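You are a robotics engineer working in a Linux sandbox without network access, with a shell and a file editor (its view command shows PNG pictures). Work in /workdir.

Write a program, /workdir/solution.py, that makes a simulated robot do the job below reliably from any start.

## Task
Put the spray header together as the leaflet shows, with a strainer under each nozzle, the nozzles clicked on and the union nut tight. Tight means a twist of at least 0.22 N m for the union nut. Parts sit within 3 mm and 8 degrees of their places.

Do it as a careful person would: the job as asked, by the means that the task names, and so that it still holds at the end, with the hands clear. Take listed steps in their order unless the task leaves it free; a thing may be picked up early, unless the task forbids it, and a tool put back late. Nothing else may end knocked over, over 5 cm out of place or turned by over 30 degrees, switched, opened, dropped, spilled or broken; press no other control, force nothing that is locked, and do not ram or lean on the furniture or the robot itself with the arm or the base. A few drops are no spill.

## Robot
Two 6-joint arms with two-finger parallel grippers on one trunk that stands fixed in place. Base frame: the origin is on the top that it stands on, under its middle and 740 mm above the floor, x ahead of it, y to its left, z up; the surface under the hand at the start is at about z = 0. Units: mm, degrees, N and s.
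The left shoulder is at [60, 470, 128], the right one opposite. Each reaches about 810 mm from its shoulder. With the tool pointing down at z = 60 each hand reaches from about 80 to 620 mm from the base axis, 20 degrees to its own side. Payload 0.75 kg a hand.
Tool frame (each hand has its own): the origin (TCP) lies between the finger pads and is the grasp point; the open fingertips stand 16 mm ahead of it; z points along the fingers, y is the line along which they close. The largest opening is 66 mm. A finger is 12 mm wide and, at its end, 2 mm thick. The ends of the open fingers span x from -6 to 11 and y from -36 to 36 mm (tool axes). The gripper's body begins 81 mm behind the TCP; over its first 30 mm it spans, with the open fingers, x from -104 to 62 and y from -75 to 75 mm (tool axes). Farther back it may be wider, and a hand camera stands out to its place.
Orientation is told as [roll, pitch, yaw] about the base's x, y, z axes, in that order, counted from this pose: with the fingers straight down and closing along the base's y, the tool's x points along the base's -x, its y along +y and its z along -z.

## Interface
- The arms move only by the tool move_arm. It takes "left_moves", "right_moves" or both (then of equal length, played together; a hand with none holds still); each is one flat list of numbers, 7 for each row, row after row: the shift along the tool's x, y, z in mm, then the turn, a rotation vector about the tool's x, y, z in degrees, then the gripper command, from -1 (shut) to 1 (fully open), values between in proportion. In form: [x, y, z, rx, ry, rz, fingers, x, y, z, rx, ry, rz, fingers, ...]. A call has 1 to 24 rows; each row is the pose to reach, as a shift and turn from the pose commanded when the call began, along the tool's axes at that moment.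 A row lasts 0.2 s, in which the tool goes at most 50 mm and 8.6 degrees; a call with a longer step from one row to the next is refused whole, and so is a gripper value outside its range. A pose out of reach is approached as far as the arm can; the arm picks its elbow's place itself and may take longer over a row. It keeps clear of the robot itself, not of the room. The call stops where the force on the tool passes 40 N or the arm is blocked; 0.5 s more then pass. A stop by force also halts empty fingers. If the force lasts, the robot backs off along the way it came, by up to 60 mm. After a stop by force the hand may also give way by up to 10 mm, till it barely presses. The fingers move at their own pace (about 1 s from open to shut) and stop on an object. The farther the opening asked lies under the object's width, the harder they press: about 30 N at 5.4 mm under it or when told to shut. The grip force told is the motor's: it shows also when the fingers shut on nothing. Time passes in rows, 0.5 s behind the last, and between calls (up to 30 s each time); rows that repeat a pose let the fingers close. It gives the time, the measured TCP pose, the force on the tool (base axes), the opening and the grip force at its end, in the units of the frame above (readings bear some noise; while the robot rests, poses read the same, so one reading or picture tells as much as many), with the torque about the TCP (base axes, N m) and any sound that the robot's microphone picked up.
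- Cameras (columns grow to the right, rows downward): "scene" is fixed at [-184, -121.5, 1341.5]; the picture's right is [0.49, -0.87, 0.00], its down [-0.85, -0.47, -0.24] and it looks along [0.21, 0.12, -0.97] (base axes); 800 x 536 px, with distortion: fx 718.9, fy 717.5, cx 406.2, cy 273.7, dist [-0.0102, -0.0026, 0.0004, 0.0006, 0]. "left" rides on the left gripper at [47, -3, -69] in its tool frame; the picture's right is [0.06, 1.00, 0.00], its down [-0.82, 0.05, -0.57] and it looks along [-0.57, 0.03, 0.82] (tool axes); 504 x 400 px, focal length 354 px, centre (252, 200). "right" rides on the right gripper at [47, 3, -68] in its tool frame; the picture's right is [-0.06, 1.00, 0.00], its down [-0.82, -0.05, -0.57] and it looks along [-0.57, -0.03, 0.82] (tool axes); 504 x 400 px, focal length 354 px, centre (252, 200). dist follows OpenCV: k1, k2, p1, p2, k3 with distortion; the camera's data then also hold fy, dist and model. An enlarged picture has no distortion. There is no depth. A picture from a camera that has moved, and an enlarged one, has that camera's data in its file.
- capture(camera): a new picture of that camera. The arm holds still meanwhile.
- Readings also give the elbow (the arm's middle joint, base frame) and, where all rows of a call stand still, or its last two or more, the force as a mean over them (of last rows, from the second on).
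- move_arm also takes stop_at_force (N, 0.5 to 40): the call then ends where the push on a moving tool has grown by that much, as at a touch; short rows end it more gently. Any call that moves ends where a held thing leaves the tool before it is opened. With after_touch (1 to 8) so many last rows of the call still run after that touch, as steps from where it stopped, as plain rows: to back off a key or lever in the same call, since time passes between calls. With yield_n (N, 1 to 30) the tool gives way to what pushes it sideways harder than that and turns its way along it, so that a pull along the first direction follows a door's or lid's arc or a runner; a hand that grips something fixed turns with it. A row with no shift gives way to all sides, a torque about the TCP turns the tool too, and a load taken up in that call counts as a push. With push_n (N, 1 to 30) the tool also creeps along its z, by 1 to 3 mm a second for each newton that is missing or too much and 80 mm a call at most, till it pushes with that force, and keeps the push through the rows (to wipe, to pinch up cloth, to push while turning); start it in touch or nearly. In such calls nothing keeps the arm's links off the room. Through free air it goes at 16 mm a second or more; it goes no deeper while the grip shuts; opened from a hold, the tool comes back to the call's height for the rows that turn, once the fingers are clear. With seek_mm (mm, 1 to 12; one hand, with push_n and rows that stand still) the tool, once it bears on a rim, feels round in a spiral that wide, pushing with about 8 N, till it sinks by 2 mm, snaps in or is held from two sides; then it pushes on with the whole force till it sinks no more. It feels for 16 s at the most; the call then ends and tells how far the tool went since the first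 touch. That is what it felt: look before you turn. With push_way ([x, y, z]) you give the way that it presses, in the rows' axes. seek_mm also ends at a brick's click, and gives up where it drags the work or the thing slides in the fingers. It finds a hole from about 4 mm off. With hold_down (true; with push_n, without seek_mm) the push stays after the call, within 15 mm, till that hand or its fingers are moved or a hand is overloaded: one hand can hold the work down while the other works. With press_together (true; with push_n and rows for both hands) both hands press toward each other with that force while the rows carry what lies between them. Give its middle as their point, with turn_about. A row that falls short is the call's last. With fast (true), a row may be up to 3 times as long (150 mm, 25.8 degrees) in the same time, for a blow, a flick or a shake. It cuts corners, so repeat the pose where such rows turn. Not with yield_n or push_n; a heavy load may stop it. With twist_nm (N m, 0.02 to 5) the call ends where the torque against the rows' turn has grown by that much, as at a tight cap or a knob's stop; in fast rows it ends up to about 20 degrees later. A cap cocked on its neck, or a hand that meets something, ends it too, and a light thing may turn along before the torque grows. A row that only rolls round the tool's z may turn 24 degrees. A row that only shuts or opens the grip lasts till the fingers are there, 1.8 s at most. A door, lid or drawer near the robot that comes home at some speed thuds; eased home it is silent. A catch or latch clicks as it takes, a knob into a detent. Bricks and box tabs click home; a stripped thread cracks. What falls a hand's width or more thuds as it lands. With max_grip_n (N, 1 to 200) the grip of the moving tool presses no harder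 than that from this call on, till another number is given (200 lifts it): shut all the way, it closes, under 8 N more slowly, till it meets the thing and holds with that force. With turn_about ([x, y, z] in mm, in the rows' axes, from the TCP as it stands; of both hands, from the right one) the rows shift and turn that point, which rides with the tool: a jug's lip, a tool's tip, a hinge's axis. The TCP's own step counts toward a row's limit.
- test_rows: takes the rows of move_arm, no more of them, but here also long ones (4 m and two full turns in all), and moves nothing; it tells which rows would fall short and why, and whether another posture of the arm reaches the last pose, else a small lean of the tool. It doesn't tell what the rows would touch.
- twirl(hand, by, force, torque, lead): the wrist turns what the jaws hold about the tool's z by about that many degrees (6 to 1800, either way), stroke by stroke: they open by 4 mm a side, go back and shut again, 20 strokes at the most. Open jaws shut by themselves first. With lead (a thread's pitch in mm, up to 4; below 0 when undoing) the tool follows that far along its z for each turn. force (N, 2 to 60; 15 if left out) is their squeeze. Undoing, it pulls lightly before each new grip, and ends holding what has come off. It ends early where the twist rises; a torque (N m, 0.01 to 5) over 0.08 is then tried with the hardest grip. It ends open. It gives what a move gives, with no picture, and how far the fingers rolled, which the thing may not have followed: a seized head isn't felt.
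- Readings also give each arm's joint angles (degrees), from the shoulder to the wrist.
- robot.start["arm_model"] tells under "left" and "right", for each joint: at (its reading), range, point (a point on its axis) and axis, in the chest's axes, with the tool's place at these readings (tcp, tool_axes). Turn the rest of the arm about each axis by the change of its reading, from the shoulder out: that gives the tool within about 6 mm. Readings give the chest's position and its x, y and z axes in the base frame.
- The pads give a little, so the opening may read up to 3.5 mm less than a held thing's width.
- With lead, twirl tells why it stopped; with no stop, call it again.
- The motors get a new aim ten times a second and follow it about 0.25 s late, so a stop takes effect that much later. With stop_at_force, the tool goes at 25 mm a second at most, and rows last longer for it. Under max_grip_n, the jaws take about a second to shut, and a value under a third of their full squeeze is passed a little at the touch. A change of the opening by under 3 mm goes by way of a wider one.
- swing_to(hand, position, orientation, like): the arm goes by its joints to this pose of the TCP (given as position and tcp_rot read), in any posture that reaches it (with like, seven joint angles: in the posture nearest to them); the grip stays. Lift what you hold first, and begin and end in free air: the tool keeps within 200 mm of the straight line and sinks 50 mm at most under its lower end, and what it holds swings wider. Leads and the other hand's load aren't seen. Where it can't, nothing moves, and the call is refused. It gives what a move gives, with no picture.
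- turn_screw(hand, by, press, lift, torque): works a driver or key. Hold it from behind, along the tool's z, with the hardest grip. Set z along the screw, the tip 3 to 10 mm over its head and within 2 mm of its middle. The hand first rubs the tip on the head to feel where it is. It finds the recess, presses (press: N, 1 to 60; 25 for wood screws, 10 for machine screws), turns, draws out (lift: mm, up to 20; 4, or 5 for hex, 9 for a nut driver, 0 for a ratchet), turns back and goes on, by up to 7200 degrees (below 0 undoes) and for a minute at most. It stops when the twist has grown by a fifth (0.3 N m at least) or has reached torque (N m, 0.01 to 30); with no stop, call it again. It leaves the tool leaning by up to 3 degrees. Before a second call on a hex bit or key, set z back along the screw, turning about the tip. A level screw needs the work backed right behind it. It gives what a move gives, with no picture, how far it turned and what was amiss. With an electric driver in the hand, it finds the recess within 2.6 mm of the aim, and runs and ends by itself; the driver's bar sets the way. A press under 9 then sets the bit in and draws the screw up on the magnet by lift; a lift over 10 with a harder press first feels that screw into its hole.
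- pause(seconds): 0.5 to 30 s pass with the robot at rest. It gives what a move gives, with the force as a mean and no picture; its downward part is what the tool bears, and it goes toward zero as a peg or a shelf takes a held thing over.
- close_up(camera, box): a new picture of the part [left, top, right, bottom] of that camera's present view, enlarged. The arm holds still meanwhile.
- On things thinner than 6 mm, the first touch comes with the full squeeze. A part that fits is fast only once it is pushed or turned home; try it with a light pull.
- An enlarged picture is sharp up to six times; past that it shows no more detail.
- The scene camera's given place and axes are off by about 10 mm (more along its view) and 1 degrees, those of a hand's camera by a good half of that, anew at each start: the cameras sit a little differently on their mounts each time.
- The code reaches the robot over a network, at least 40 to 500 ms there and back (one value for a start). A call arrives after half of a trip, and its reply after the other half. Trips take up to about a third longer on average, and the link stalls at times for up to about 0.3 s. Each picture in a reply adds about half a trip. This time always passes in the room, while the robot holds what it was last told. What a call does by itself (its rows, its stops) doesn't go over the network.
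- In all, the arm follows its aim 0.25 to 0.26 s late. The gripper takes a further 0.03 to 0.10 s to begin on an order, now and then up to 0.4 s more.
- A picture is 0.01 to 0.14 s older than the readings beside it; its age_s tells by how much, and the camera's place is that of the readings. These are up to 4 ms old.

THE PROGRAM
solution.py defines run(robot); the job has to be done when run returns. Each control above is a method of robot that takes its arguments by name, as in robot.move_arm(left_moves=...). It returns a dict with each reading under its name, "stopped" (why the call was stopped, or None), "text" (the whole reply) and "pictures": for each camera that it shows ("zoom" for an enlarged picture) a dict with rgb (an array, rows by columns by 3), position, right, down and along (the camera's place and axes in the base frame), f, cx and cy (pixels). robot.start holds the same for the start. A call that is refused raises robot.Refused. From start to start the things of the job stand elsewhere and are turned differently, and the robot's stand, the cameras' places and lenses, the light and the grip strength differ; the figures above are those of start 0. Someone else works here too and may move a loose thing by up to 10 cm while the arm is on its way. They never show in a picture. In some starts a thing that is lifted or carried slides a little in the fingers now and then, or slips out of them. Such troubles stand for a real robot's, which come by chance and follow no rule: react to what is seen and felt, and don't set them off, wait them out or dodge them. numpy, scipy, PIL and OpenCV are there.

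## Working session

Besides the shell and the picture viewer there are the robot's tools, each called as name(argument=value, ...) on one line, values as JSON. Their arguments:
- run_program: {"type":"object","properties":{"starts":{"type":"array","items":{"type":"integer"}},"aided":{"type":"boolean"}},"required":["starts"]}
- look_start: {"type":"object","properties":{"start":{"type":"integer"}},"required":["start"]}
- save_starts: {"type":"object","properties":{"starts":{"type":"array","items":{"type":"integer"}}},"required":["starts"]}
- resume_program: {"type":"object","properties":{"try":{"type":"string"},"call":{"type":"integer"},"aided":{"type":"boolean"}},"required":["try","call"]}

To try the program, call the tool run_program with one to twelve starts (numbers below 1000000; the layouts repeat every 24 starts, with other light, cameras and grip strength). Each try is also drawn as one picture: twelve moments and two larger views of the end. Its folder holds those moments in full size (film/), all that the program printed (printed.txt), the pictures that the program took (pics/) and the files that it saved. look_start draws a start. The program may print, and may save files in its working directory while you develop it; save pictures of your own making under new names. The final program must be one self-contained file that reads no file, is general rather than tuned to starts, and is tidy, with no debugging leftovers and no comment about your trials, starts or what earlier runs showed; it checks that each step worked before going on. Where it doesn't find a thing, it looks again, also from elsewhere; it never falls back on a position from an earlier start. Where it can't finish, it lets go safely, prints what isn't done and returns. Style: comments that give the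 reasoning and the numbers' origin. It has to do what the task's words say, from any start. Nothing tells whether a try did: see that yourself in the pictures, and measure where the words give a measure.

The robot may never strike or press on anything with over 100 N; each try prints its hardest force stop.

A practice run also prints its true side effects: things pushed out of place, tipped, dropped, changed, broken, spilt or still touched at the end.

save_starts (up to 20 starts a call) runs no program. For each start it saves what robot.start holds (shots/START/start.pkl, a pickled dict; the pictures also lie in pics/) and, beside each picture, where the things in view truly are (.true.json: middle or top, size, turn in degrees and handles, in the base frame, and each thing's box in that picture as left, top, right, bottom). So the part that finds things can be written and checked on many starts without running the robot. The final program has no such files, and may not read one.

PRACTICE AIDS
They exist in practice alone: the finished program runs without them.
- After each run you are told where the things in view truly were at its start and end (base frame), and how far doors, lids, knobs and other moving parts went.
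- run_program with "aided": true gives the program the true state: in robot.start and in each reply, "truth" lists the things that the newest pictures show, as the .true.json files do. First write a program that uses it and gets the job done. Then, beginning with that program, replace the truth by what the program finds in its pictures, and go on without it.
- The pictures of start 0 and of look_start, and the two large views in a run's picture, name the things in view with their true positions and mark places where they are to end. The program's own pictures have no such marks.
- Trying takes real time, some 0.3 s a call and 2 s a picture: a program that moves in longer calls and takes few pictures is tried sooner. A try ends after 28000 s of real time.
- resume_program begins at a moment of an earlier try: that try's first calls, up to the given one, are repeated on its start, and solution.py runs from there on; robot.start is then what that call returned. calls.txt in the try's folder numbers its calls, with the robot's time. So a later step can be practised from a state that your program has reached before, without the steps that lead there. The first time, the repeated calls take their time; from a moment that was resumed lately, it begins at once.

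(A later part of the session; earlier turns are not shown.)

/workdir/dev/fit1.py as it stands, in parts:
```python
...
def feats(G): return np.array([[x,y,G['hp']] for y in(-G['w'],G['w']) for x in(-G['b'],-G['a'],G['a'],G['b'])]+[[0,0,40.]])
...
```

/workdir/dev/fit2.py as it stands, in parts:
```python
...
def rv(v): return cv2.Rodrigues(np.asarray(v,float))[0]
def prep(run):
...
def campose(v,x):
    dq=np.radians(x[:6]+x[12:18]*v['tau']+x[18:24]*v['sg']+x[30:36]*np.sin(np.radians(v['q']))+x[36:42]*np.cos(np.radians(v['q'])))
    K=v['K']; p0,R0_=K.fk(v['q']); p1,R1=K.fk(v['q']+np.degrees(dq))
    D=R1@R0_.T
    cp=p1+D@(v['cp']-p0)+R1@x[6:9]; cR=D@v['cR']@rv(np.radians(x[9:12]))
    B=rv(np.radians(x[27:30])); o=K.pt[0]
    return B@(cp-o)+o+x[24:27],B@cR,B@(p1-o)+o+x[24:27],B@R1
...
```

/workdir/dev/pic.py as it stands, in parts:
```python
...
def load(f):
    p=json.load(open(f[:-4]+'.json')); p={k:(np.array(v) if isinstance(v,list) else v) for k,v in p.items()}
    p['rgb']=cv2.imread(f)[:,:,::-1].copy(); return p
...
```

View /workdir/tmp/m0.png

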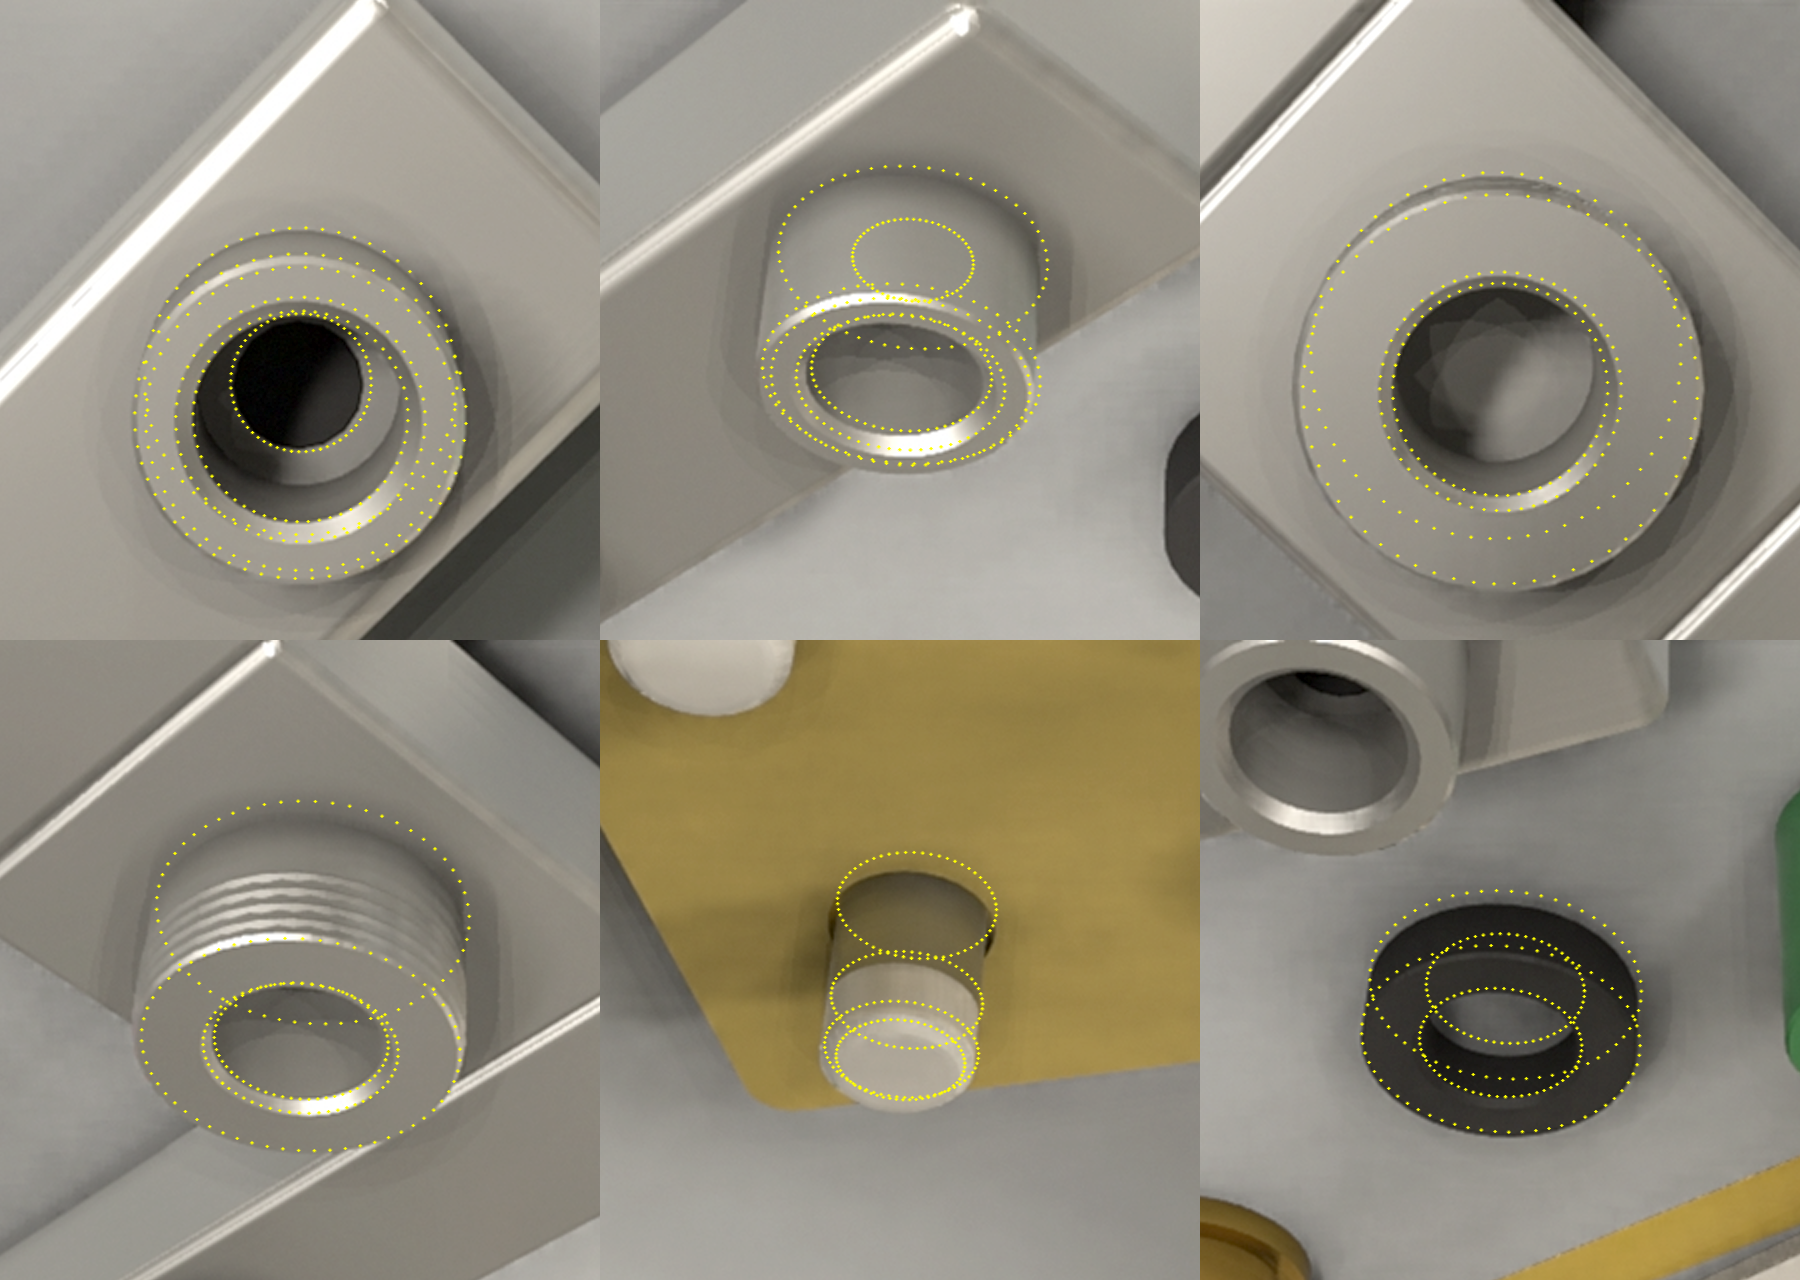

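View /workdir/tmp/m1.png

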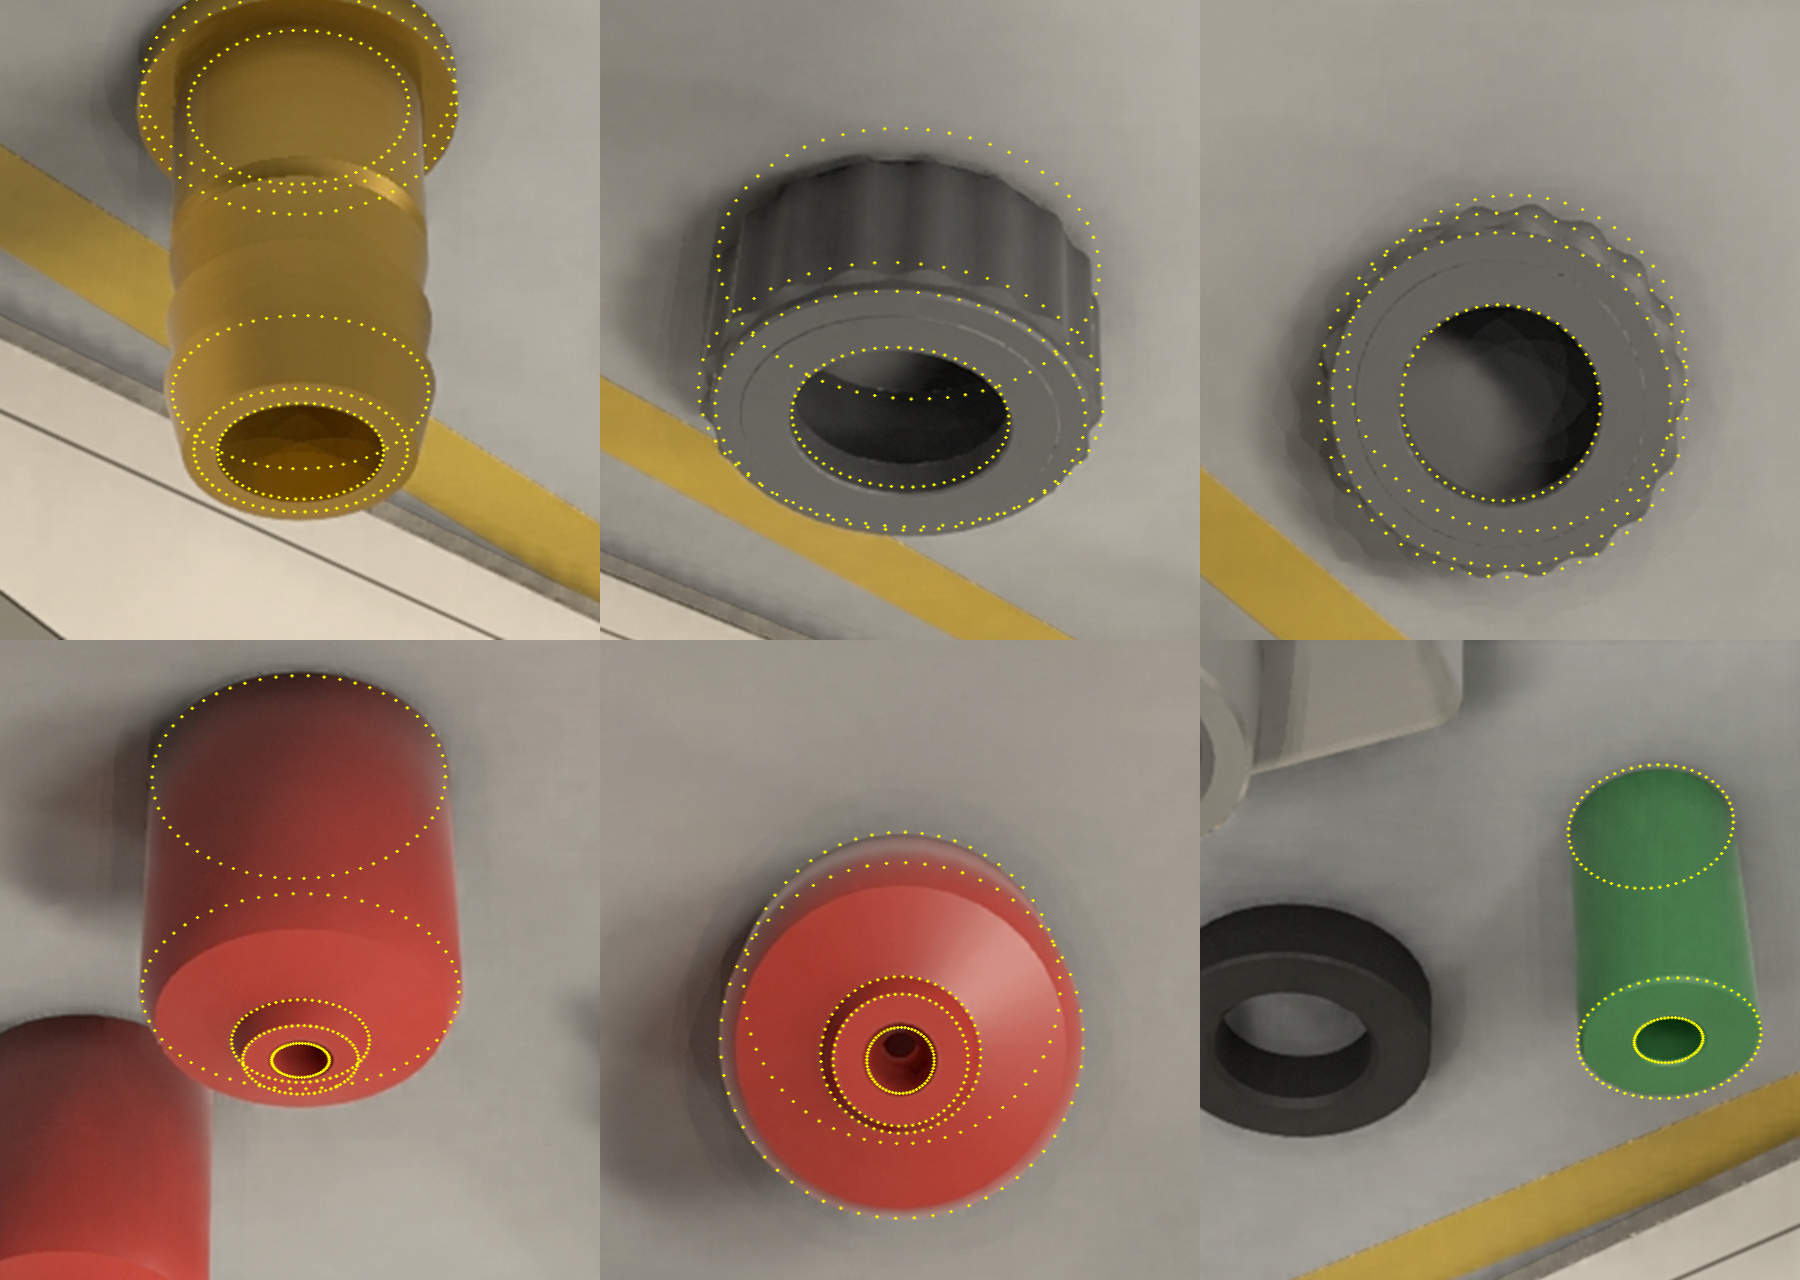

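```bash
cd /workdir; cat > dev/v1.py <<'E'
import numpy as np, cv2
UP=np.array([0,0,1.])
def unit(v): return v/np.linalg.norm(v,axis=-1,keepdims=True)
def turn(v): return cv2.Rodrigues(np.radians(np.asarray(v,float)))[0]
def sample(img,uv):
    uv=np.asarray(uv,np.float32); flat=uv.reshape(-1,2); n=len(flat)
    pad=np.zeros((-(-n//1024)*1024,2),np.float32); pad[:n]=flat
    out=cv2.remap(img,pad.reshape(-1,1024,2),None,cv2.INTER_LINEAR)
    return out.reshape(len(pad),-1)[:n].reshape(uv.shape[:-1]+img.shape[2:])
class View:
    def __init__(s,pic,c,R,off=0.5):
        s.rgb=pic['rgb']; s.c=c; s.R=R; s.f=pic['f']; s.mid=np.array([pic['cx'],pic['cy']])-off
        s.free=np.ones(s.rgb.shape[:2],np.float32)
        g=cv2.GaussianBlur(np.log(s.rgb.astype('f4')+20),(0,0),0.7)
        gx=cv2.Scharr(g,cv2.CV_32F,1,0)/32; gy=cv2.Scharr(g,cv2.CV_32F,0,1)/32
        s.T=np.dstack([(gx*gx).mean(2),(gx*gy).mean(2),(gy*gy).mean(2)])
    def px(s,P):
        v=(P-s.c)@s.R; return s.mid+s.f*v[...,:2]/np.maximum(v[...,2:],1e-3)
    def on(s,uv,z):
        uv=np.asarray(uv,float); d=np.concatenate([(uv-s.mid)/s.f,np.ones(uv.shape[:-1]+(1,))],-1)@s.R.T
        return s.c+d*((z-s.c[2])/d[...,2:])
    def match(s,P,T,shifts,fine=False):
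        n=unit(s.px(P+0.1*T)-s.px(P)); tx,ty=n.T.astype('f4')
        uv=s.px(P[None]+shifts[:,None]); J=sample(s.T,uv)
        across=J[...,0]*ty*ty-2*J[...,1]*tx*ty+J[...,2]*tx*tx; total=J[...,0]+J[...,2]
        w=sample(s.free,s.px(P))>0.99
        if w.sum()<5: return np.zeros(len(shifts))
        e=(2*across-total)/(total+0.012**2)
        if fine: e=e*(total+1e-9)**0.25
        return e[:,w].mean(1)
def rings(R,c,cam):
    P=[];T=[]
    for r,z,lo,hi in R:
        a=np.arctan2(*(cam-c)[1::-1])+np.radians(np.arange(-180,180,7.5)); k=np.abs(np.arange(-180,180,7.5)); a=a[(k>=lo)&(k<=hi)]
        P.append(np.c_[r*np.cos(a),r*np.sin(a),np.full(len(a),z)]+c); T.append(np.c_[-np.sin(a),np.cos(a),0*a])
    return np.vstack(P),np.vstack(T)
def grid(half,step):
    a=np.arange(-round(half/step),round(half/step)+1)*step; X,Y=np.meshgrid(a,a); return np.c_[X.ravel(),Y.ravel(),0*X.ravel()]
PORT=[(6.5,-1,0,180),(7.5,0,0,180),(9.7,0,0,180)]
INLET=[(8.5,-1,0,180),(9.5,0,0,180),(15.7,0,0,180)]
def locate(v,R,c,half):
    for h,st,fine in((half,0.5,False),(0.6,0.15,True),(0.15,0.03,True)):
        P,T=rings(R,c,v.c); g=grid(h,st); m=v.match(P,T,g,fine); c=c+g[m.argmax()]
    P,T=rings(R,c,v.c)
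    return c,v.match(P,T,np.zeros((1,3)))[0],(sample(v.free,v.px(P))>0.99).mean()
E
cat > dev/fit3.py <<'E'
import sys; sys.path[:0]=['dev','.']
from fit2 import *
import v1
from scipy.optimize import least_squares
def fit(V,H,sig,x):
    def res(x):
        g=dict(a=62+x[-4],b=118+x[-3],w=42+x[-2],hp=34+x[-1]); F=feats(g)@rv([0,0,np.radians(H['yaw']+x[-5])]).T+np.r_[np.array(H['centre'][:2])+x[-7:-5],0]
        out=[]
        for v in V:
            if not v['ob']: continue
            cp,cR,_,_=campose(v,x); c=(F[[o[0] for o in v['ob']]]-cp)@cR
            out.append((np.array([251.5,199.5])+353.8*c[:,:2]/c[:,2:]-[o[1] for o in v['ob']])*c[:,2:]/353.8)
        return np.concatenate(out)
    act=sig>0; x=x*act
    def f(y):
        x[act]=y; r=res(x).ravel(); sc=0.3; r=np.sign(r)*sc*np.sqrt(np.log1p((r/sc)**2))
        return np.r_[r/0.12,y/sig[act]]
    o=least_squares(f,x[act],max_nfev=12); x[act]=o.x
    a=np.abs(res(x)); sd=np.zeros(len(x)); sd[act]=np.sqrt(np.diag(np.linalg.inv(o.jac.T@o.jac)))
    print(' n',len(a),'med',np.median(a,0),'p90',np.percentile(a,90,axis=0),'cost',round(o.cost))
    for nm,k in (('off',0),('he',6),('comp',12),('bl',18),('base',24),('sin',30),('cos',36)):
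        if act[k:k+6].any(): print('   ',nm,x[k:k+6],'+-',sd[k:k+6])
    print('    hdr',x[-7:]); return x
def measure(W,H,x,half):
    g=dict(a=62+x[-4],b=118+x[-3],w=42+x[-2],hp=34+x[-1]); F=feats(g)@rv([0,0,np.radians(H['yaw']+x[-5])]).T+np.r_[np.array(H['centre'][:2])+x[-7:-5],0]
    for v in W:
        cp,cR,_,_=campose(v,x); w=v1.View(v['p'],cp,cR); w.free[v['mask']]=0; v['ob']=[]
        for i,P in enumerate(F):
            u=w.px(P)
            if not(0<u[0]<504 and 0<u[1]<400): continue
            d=P-cp
            if np.hypot(*d[:2])>1.1*abs(d[2]): continue
            c,s,vis=v1.locate(w,v1.PORT if i<8 else v1.INLET,P,half)
            if s>0.45 and vis>0.9: v['ob'].append((i,w.px(c),s))
if __name__=='__main__':
  import fit2
  for run in sys.argv[1:]:
    V,H,S=prep(run)
    for h in('left','right'):
        W=[v for v in V if v['h']==h][:36]
        sig0=np.r_[[3]*6,[5]*3,[1]*3,[0]*30,.3,.3,.3,.01,.01,.01,2]
        x,r=fit2.fit(W,H,sig0,verbose=False); measure(W,H,x,3); x=fit(W,H,sig0,x); measure(W,H,x,1.5)
        pickle.dump((W,H,S,x),open(f'{run}/meas_{h}.pkl','wb'))
        for name in ('off','geo','comp','bl'):
            sig=sig0.copy()
            if name=='geo': sig[-4:-1]=1
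            if name in('comp','bl'): sig[12:18]=[0,.2,.2,1,1,0]
            if name=='bl': sig[18:24]=0.5
            print(run,h,name); fit(W,H,sig,x)
E
(python3 dev/fit3.py runs/007_start0 > tmp/o0.txt & python3 dev/fit3.py runs/007_start3 > tmp/o3.txt; wait); cat tmp/o0.txt tmp/o3.txt
```

```text
 n 125 med [0.23 0.25] p90 [0.77 0.97] cost 685
    off [-0.11  0.22 -0.23  1.35 -0.67  2.34] +- [0.04 0.03 0.02 0.03 0.03 0.9 ]
    he [ 3.24  2.13 -4.3  -0.27 -0.39 -0.21] +- [0.11 0.79 0.2  0.03 0.52 0.73]
    hdr [ 0.83 -2.1  -0.65 -0.    0.01 -0.01  1.93]
runs/007_start0 left off
 n 125 med [0.22 0.23] p90 [0.68 0.99] cost 655
    off [-0.09  0.25 -0.27  1.31 -0.62  2.31] +- [0.04 0.03 0.02 0.03 0.03 0.9 ]
    he [ 3.18  2.38 -4.48 -0.22 -0.43 -0.31] +- [0.1  0.79 0.2  0.03 0.52 0.73]
    hdr [ 0.81 -2.05 -0.63 -0.01  0.01 -0.01  2.22]
runs/007_start0 left geo
 n 125 med [0.22 0.21] p90 [0.62 0.99] cost 647
    off [-0.12  0.27 -0.24  1.36 -0.66  2.36] +- [0.04 0.03 0.03 0.03 0.03 0.9 ]
    he [ 3.29  2.19 -4.69 -0.26 -0.41 -0.24] +- [0.11 0.8  0.21 0.03 0.52 0.73]
    hdr [ 0.8  -2.03 -0.6  -0.04  0.13 -0.05  2.22]
runs/007_start0 left comp
 n 125 med [0.18 0.23] p90 [0.66 0.77] cost 562
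    off [-0.13 -0.72  1.65  1.32 -0.35  2.01] +- [0.04 0.11 0.12 0.03 0.04 0.89]
    he [ 2.73  1.52 -1.41 -0.07 -0.16 -0.45] +- [0.1  0.79 0.41 0.03 0.51 0.73]
    comp [ 0.    0.07 -0.45  0.9   1.07  0.  ] +- [0.   0.01 0.03 0.12 0.15 0.  ]
    hdr [ 0.49 -1.16 -0.62  0.    0.01 -0.02  2.03]
runs/007_start0 left bl
 n 125 med [0.18 0.18] p90 [0.58 0.64] cost 491
    off [-0.17 -0.49  1.78  1.39 -0.56  2.4 ] +- [0.04 0.11 0.13 0.03 0.04 0.9 ]
    he [ 3.18  1.48 -2.15 -0.25 -0.31 -0.18] +- [0.11 0.8  0.42 0.03 0.52 0.74]
    comp [ 0.    0.05 -0.46  0.64  0.98  0.  ] +- [0.   0.01 0.03 0.17 0.15 0.  ]
    bl [-0.    0.01  0.01 -0.    0.06 -0.09] +- [0.   0.01 0.   0.   0.01 0.01]
    hdr [ 0.62 -1.58 -0.5   0.01  0.   -0.02  2.  ]
 n 101 med [0.3  0.19] p90 [0.84 0.61] cost 526
    off [ 0.99  0.37 -0.18 -3.36  0.22  1.31] +- [0.04 0.02 0.03 0.03 0.03 0.9 ]
    he [ 7.29 -3.   -5.35 -0.07 -0.12 -0.17] +- [0.1  0.85 0.23 0.03 0.52 0.73]
    hdr [-0.58 -1.93 -0.57  0.    0.    0.01  1.81]
runs/007_start0 right off
 n 99 med [0.3  0.19] p90 [0.79 0.69] cost 502
    off [ 1.    0.38 -0.14 -3.36  0.15  1.23] +- [0.03 0.02 0.03 0.02 0.03 0.9 ]
    he [ 7.1  -2.65 -5.6  -0.03 -0.25 -0.14] +- [0.1  0.85 0.23 0.03 0.52 0.73]
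    hdr [-0.54 -1.79 -0.55  0.    0.    0.01  1.85]
runs/007_start0 right geo
 n 99 med [0.29 0.19] p90 [0.72 0.75] cost 481
    off [ 1.03  0.16  0.05 -3.41  0.07  1.12] +- [0.03 0.04 0.04 0.02 0.04 0.89]
    he [ 7.61 -2.38 -5.64 -0.08 -0.35 -0.02] +- [0.11 0.86 0.24 0.03 0.51 0.73]
    hdr [-0.53 -1.76 -0.54  0.39  0.67  0.32  1.83]
runs/007_start0 right comp
 n 99 med [0.28 0.17] p90 [0.87 0.61] cost 476
    off [ 1.07  0.84  0.03 -3.46  0.39  1.51] +- [0.04 0.14 0.17 0.03 0.04 0.91]
    he [ 7.26 -3.23 -5.07 -0.12 -0.02 -0.26] +- [0.11 0.86 0.48 0.03 0.52 0.74]
    comp [ 0.   -0.04 -0.12  0.56 -0.05  0.  ] +- [0.   0.01 0.04 0.13 0.14 0.  ]
    hdr [-0.45 -1.45 -0.54  0.    0.    0.01  1.85]
runs/007_start0 right bl
 n 99 med [0.18 0.16] p90 [0.77 0.76] cost 407
    off [ 1.1   0.99  0.2  -3.5   0.3   1.5 ] +- [0.04 0.14 0.18 0.03 0.04 0.91]
    he [ 7.05 -3.21 -5.93 -0.07 -0.03 -0.31] +- [0.12 0.86 0.5  0.03 0.52 0.74]
    comp [ 0.   -0.04 -0.16 -0.18 -0.08  0.  ] +- [0.   0.01 0.04 0.18 0.15 0.  ]
    bl [-0.03 -0.01 -0.01 -0.04  0.01 -0.11] +- [0.   0.   0.   0.01 0.01 0.01]
    hdr [-0.33 -1.04 -0.5   0.   -0.   -0.    1.82]
 n 138 med [0.11 0.19] p90 [0.43 0.46] cost 410
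    off [ 1.    0.04  0.07 -1.04 -1.85 -0.63] +- [0.04 0.03 0.03 0.02 0.02 0.85]
    he [-1.06 -4.89 -6.24 -0.47 -0.12  0.39] +- [0.15 0.7  0.16 0.03 0.49 0.69]
    hdr [ 0.49 -1.35 -0.57 -0.01  0.01 -0.02  1.73]
runs/007_start3 left off
 n 136 med [0.11 0.21] p90 [0.41 0.48] cost 399
    off [ 1.04  0.09  0.02 -1.1  -1.81 -0.32] +- [0.04 0.03 0.03 0.02 0.03 0.85]
    he [-1.24 -4.34 -6.39 -0.4  -0.35  0.58] +- [0.15 0.69 0.16 0.03 0.49 0.69]
    hdr [ 0.48 -1.29 -0.62 -0.    0.01 -0.02  1.59]
runs/007_start3 left geo
 n 136 med [0.1  0.18] p90 [0.42 0.47] cost 374
    off [ 1.03  0.12 -0.02 -1.08 -1.76 -0.22] +- [0.04 0.04 0.04 0.02 0.03 0.84]
    he [-1.42 -4.24 -6.12 -0.39 -0.41  0.66] +- [0.14 0.69 0.17 0.03 0.49 0.68]
    hdr [ 0.46 -1.24 -0.6  -0.08 -0.11 -0.21  1.67]
runs/007_start3 left comp
 n 136 med [0.12 0.19] p90 [0.39 0.49] cost 390
    off [ 1.05 -0.04  0.47 -1.11 -1.65  0.16] +- [0.04 0.11 0.13 0.02 0.04 0.86]
    he [-1.16 -3.91 -5.52 -0.41 -0.63  0.94] +- [0.15 0.71 0.38 0.03 0.5  0.69]
    comp [ 0.    0.01 -0.13  0.5   0.3   0.  ] +- [0.   0.01 0.04 0.13 0.12 0.  ]
    hdr [ 0.41 -1.05 -0.61 -0.    0.01 -0.02  1.55]
runs/007_start3 left bl
 n 136 med [0.12 0.19] p90 [0.4  0.48] cost 367
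    off [ 1.05 -0.12  0.58 -1.11 -1.68 -0.48] +- [0.04 0.12 0.14 0.02 0.05 0.86]
    he [-1.27 -4.33 -5.55 -0.39 -0.28  0.4 ] +- [0.16 0.71 0.39 0.03 0.5  0.7 ]
    comp [ 0.    0.01 -0.13  0.51  0.49  0.  ] +- [0.   0.01 0.04 0.14 0.13 0.  ]
    bl [ 0.01 -0.01 -0.01  0.    0.01 -0.03] +- [0.   0.01 0.   0.   0.   0.01]
    hdr [ 0.32 -0.79 -0.6  -0.    0.01 -0.02  1.55]
 n 139 med [0.1  0.13] p90 [0.33 0.39] cost 385
    off [ 0.39 -0.24 -0.34  3.37 -3.57  1.61] +- [0.03 0.02 0.03 0.02 0.02 0.82]
    he [-0.1  -2.69 -3.54 -0.51  0.04 -0.59] +- [0.07 0.68 0.15 0.02 0.47 0.67]
    hdr [ 1.27  3.78  1.73  0.   -0.   -0.    2.05]
runs/007_start3 right off
 n 138 med [0.11 0.17] p90 [0.38 0.32] cost 411
    off [ 0.39 -0.26 -0.33  3.37 -3.61  1.37] +- [0.03 0.02 0.03 0.02 0.02 0.83]
    he [-0.29 -2.4  -3.53 -0.45 -0.14 -0.4 ] +- [0.07 0.68 0.16 0.02 0.48 0.67]
    hdr [ 1.32  3.96  1.73  0.   -0.   -0.    1.96]
runs/007_start3 right geo
 n 138 med [0.1  0.16] p90 [0.37 0.31] cost 407
    off [ 0.39 -0.21 -0.39  3.37 -3.56  1.43] +- [0.04 0.03 0.03 0.02 0.03 0.83]
    he [-0.32 -2.57 -3.41 -0.47 -0.07 -0.43] +- [0.07 0.68 0.16 0.02 0.48 0.67]
    hdr [ 1.31  3.91  1.74 -0.05 -0.19 -0.05  1.98]
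runs/007_start3 right comp
 n 138 med [0.11 0.15] p90 [0.4  0.34] cost 355
    off [ 0.4  -1.6   0.84  3.34 -3.48  2.  ] +- [0.04 0.11 0.18 0.02 0.04 0.83]
    he [-0.56 -2.49 -0.01 -0.39  0.13 -1.  ] +- [0.08 0.67 0.35 0.02 0.48 0.68]
    comp [ 0.    0.09 -0.21  0.75  0.9   0.  ] +- [0.   0.01 0.05 0.1  0.11 0.  ]
    hdr [ 1.01  2.83  1.77  0.   -0.   -0.01  1.87]
runs/007_start3 right bl
 n 138 med [0.1  0.14] p90 [0.36 0.35] cost 339
    off [ 0.4  -1.62  0.99  3.34 -3.49  2.09] +- [0.04 0.11 0.19 0.02 0.05 0.84]
    he [-0.38 -2.64 -0.3  -0.43  0.19 -1.03] +- [0.08 0.68 0.38 0.02 0.48 0.68]
    comp [ 0.    0.1  -0.24  0.67  0.89  0.  ] +- [0.   0.01 0.05 0.11 0.12 0.  ]
    bl [ 0.01 -0.    0.01 -0.01  0.01 -0.  ] +- [0.   0.   0.   0.   0.   0.01]
    hdr [ 0.94  2.61  1.74  0.   -0.   -0.    1.9 ]
```

```bash
cd /workdir; cat > dev/fit4.py <<'E'
import sys; sys.path[:0]=['dev','.']
from fit2 import *
def RV(v): return Rot.from_rotvec(v).as_matrix()
groups=dict(off=(6,3),he=(3,5),her=(3,1),comp=(6,np.array([0,.2,.2,1,1,0])),bl=(6,.3),baset=(3,3),baser=(3,.5),sin=(6,.5),cos=(6,.5),sin2=(6,.3),cos2=(6,.3),gain=(6,.01),link=(15,2),axis=(18,.5),f=(1,.02),k1=(1,.05),hdr=(3,.3))
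def fit(W,H,names,show=True):
    W=[v for v in W if v['ob']]; K=W[0]['K']
    q=np.array([v['q'] for v in W]); tau=np.array([v['tau'] for v in W]); sg=np.array([v['sg'] for v in W])
    p0,R0_=zip(*[K.fk(a) for a in q]); p0=np.array(p0); R0_=np.array(R0_)
    mc=np.einsum('nji,nj->ni',R0_,np.array([v['cp'] for v in W])-p0); mR=np.einsum('nji,njk->nik',R0_,np.array([v['cR'] for v in W]))
    vi=np.array([k for k,v in enumerate(W) for o in v['ob']]); fi=np.array([o[0] for v in W for o in v['ob']]); uv=np.array([o[1] for v in W for o in v['ob']])
    F0=feats(dict(a=62,b=118,w=42,hp=36))
    sig=np.concatenate([np.ones(groups[n][0])*groups[n][1] for n in names])
    def unpack(y):
        y=y*sig; X={n:np.zeros(g[0]) for n,g in groups.items()}; k=0
        for n in names: X[n]=y[k:k+groups[n][0]]; k+=groups[n][0]
        return X
    def res(y):
        X=unpack(y); r=np.radians(q)
        a=np.radians(q-K.at+X['off']+X['comp']*tau+X['bl']*sg+X['sin']*np.sin(r)+X['cos']*np.cos(r)+X['sin2']*np.sin(2*r)+X['cos2']*np.cos(2*r)+X['gain']*(q-q.mean(0)))
        B=RV(np.radians(X['baser'])); R=np.tile(B,(len(W),1,1)); t=np.tile(K.pt[0]-B@K.pt[0]+X['baset'],(len(W),1))
        for i in range(6):
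            Ri=RV(a[:,i:i+1]*(RV(np.radians(X['axis'][3*i:3*i+3]))@K.ax[i]))
            t=t+np.einsum('nij,nj->ni',R,K.pt[i]-Ri@K.pt[i]); R=R@Ri
            if i<5: t=t+R@X['link'][3*i:3*i+3]
        p=R@K.p+t; R=R@K.R
        cp=p+np.einsum('nij,nj->ni',R,mc+X['he']); cR=R@mR@RV(np.radians(X['her']))
        F=F0@RV([0,0,np.radians(H['yaw']+X['hdr'][2])]).T+np.r_[np.array(H['centre'][:2])+X['hdr'][:2],0]
        c=np.einsum('nji,nj->ni',cR[vi],F[fi]-cp[vi]); n=c[:,:2]/c[:,2:]
        return (np.array([251.5,199.5])+353.8*(1+X['f']+X['k1']*(n**2).sum(1,keepdims=True))*n-uv)*c[:,2:]/353.8
    def f(y):
        r=res(y).ravel(); sc=0.4; return np.r_[np.sign(r)*sc*np.sqrt(np.log1p((r/sc)**2))/0.12,y]
    o=least_squares(lambda y:np.r_[res(y).ravel(),y],np.zeros(len(sig)),max_nfev=10); o=least_squares(f,o.x,max_nfev=20)
    a=np.abs(res(o.x)); X=unpack(o.x)
    print('  ',names[4:],'med',np.median(a,0),'p90',np.percentile(a,90,axis=0),'cost',round(o.cost),*([f'{n}={X[n]}' for n in names[4:]] if show else []))
    return X,res(o.x),vi,fi
if __name__=='__main__':
  for run in ('runs/007_start0','runs/007_start3'):
    for h in('left','right'):
        W,H,S,x=pickle.load(open(f'{run}/meas_{h}.pkl','rb')); print(run,h)
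        base=['off','he','her','hdr']
        for ex in ([],['comp'],['bl'],['baset','baser'],['sin','cos'],['sin2','cos2'],['gain'],['link'],['axis'],['f','k1']):
            fit(W,H,base+ex)
E
python3 dev/fit4.py
```

```text
runs/007_start0 left
   [] med [0.23 0.25] p90 [0.67 0.97] cost 840
   ['comp'] med [0.19 0.24] p90 [0.66 0.76] cost 717 comp=[ 0.    0.06 -0.46  0.88  0.98  0.  ]
   ['bl'] med [0.24 0.21] p90 [0.54 0.75] cost 719 bl=[-0.01  0.01  0.   -0.02  0.05 -0.13]
   ['baset', 'baser'] med [0.2  0.28] p90 [0.63 0.87] cost 778 baset=[-4.3   2.01  1.71] baser=[-0.85 -0.1   0.01]
   ['sin', 'cos'] med [0.18 0.22] p90 [0.46 0.67] cost 612 sin=[-0.09  0.71 -0.47 -1.59 -2.54 -0.05] cos=[-0.5   1.76  0.45  0.27  1.2   0.26]
   ['sin2', 'cos2'] med [0.18 0.22] p90 [0.58 0.72] cost 655 sin2=[-0.29  0.42  0.2  -0.96  0.64 -0.01] cos2=[0.   0.32 0.17 0.42 0.83 0.1 ]
   ['gain'] med [0.19 0.24] p90 [0.53 0.89] cost 740 gain=[ 0.    0.   -0.   -0.01  0.   -0.  ]
   ['link'] med [0.21 0.22] p90 [0.56 0.79] cost 722 link=[-2.97  2.38  1.36  0.21  0.02 -0.73  1.68 -1.07 -7.31  0.06 -1.18  0.74 -1.22 -0.23  0.96]
   ['axis'] med [0.18 0.23] p90 [0.61 0.92] cost 746 axis=[ 0.35  0.45  0.    0.03 -0.02  0.74  0.1  -0.07  0.9  -0.34 -0.38  0.29  0.64 -0.48  0.98 -0.04 -1.37 -0.01]
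   ['f', 'k1'] med [0.23 0.24] p90 [0.64 0.96] cost 836 f=[-0.] k1=[-0.01]
runs/007_start0 right
   [] med [0.32 0.2 ] p90 [0.78 0.63] cost 639
   ['comp'] med [0.27 0.19] p90 [0.84 0.58] cost 607 comp=[ 0.   -0.03 -0.13  0.56 -0.03  0.  ]
   ['bl'] med [0.2  0.16] p90 [0.75 0.69] cost 541 bl=[-0.03 -0.01 -0.01 -0.04  0.   -0.11]
   ['baset', 'baser'] med [0.26 0.22] p90 [0.74 0.65] cost 572 baset=[ 3.65  2.98 -2.01] baser=[ 1.98 -0.54  0.03]
   ['sin', 'cos'] med [0.19 0.16] p90 [0.65 0.49] cost 464 sin=[-0.34  0.19 -0.31 -0.21  1.01  0.07] cos=[ 0.7   0.49 -0.34 -0.71 -0.05  0.36]
   ['sin2', 'cos2'] med [0.22 0.16] p90 [0.74 0.47] cost 470 sin2=[ 0.25  0.23 -0.22 -0.04  0.01  0.09] cos2=[ 0.29  0.22  0.06 -0.74 -0.47  0.13]
   ['gain'] med [0.18 0.19] p90 [0.62 0.6 ] cost 485 gain=[-0.02 -0.    0.   -0.01  0.   -0.  ]
   ['link'] med [0.25 0.16] p90 [0.7  0.68] cost 587 link=[-0.25  0.23  1.62 -0.13  0.47  0.3   0.38  1.48  0.11  0.6   0.42  3.29 -1.31 -3.37  0.52]
   ['axis'] med [0.23 0.19] p90 [0.65 0.53] cost 541 axis=[ 2.32 -0.64  0.   -0.06 -0.11 -1.5  -0.04 -0.07 -0.21 -1.17  0.5   0.29 -0.32 -0.64  0.35  0.08  0.82 -0.01]
   ['f', 'k1'] med [0.29 0.17] p90 [0.73 0.64] cost 611 f=[-0.01] k1=[-0.01]
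runs/007_start3 left
   [] med [0.13 0.2 ] p90 [0.43 0.49] cost 487
   ['comp'] med [0.12 0.21] p90 [0.41 0.48] cost 478 comp=[-0.    0.01 -0.13  0.35  0.14  0.  ]
   ['bl'] med [0.13 0.19] p90 [0.42 0.49] cost 457 bl=[ 0.01 -0.01 -0.01  0.    0.01 -0.02]
   ['baset', 'baser'] med [0.12 0.19] p90 [0.46 0.47] cost 456 baset=[-3.68  0.99 -0.39] baser=[ 0.63  0.   -0.02]
   ['sin', 'cos'] med [0.11 0.2 ] p90 [0.36 0.48] cost 421 sin=[ 0.17  0.13 -0.49 -0.68  0.27 -0.21] cos=[-0.19  0.06  0.08 -0.12  0.56  0.05]
   ['sin2', 'cos2'] med [0.11 0.19] p90 [0.36 0.45] cost 422 sin2=[-0.11  0.06  0.03 -0.31  0.28 -0.02] cos2=[-0.07 -0.01  0.15 -0.22 -0.04  0.12]
   ['gain'] med [0.11 0.21] p90 [0.39 0.49] cost 442 gain=[ 0.    0.   -0.   -0.01 -0.01 -0.  ]
   ['link'] med [0.12 0.18] p90 [0.4  0.48] cost 448 link=[ 0.85  1.2   0.25  1.08  1.    0.79  0.92  1.13  0.38 -1.55 -1.89  1.58 -2.43 -1.16  0.76]
   ['axis'] med [0.13 0.18] p90 [0.39 0.46] cost 432 axis=[ 0.45 -0.34 -0.    0.18 -0.15  0.1   0.28 -0.23  0.23  0.29  0.33  0.43  0.45 -0.37  0.23 -0.11 -0.39 -0.  ]
   ['f', 'k1'] med [0.13 0.2 ] p90 [0.41 0.48] cost 485 f=[0.] k1=[-0.]
runs/007_start3 right
   [] med [0.1  0.16] p90 [0.34 0.32] cost 457
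   ['comp'] med [0.11 0.16] p90 [0.38 0.32] cost 399 comp=[ 0.    0.08 -0.19  0.66  0.77  0.  ]
   ['bl'] med [0.11 0.15] p90 [0.36 0.31] cost 447 bl=[ 0.    0.01  0.01 -0.01  0.01 -0.01]
   ['baset', 'baser'] med [0.12 0.14] p90 [0.31 0.28] cost 298 baset=[-10.35  -2.88   0.16] baser=[ 0.2   0.06 -0.02]
   ['sin', 'cos'] med [0.13 0.13] p90 [0.32 0.32] cost 324 sin=[-0.43  0.69 -0.77 -0.84  0.18 -0.06] cos=[-0.54  0.99  0.23 -0.13  0.75  0.04]
   ['sin2', 'cos2'] med [0.14 0.12] p90 [0.3 0.3] cost 294 sin2=[-0.32  0.41  0.08 -0.38  0.39  0.  ] cos2=[ 0.11  0.23  0.35 -0.26 -0.07  0.09]
   ['gain'] med [0.12 0.15] p90 [0.36 0.33] cost 354 gain=[ 0.01  0.   -0.01 -0.01 -0.01 -0.  ]
   ['link'] med [0.14 0.17] p90 [0.34 0.3 ] cost 386 link=[-1.24 -1.89 -0.4  -0.1   0.28  0.19 -0.44 -0.37  0.73 -0.04 -0.25  0.01 -0.54 -1.21  0.53]
   ['axis'] med [0.13 0.13] p90 [0.34 0.32] cost 347 axis=[-1.43  0.56 -0.   -0.16 -0.3  -0.24 -0.19 -0.35 -0.41 -0.11  0.23 -0.37  0.08  0.16 -0.41  1.92 -0.14 -0.01]
   ['f', 'k1'] med [0.12 0.15] p90 [0.34 0.29] cost 441 f=[-0.01] k1=[-0.]
```

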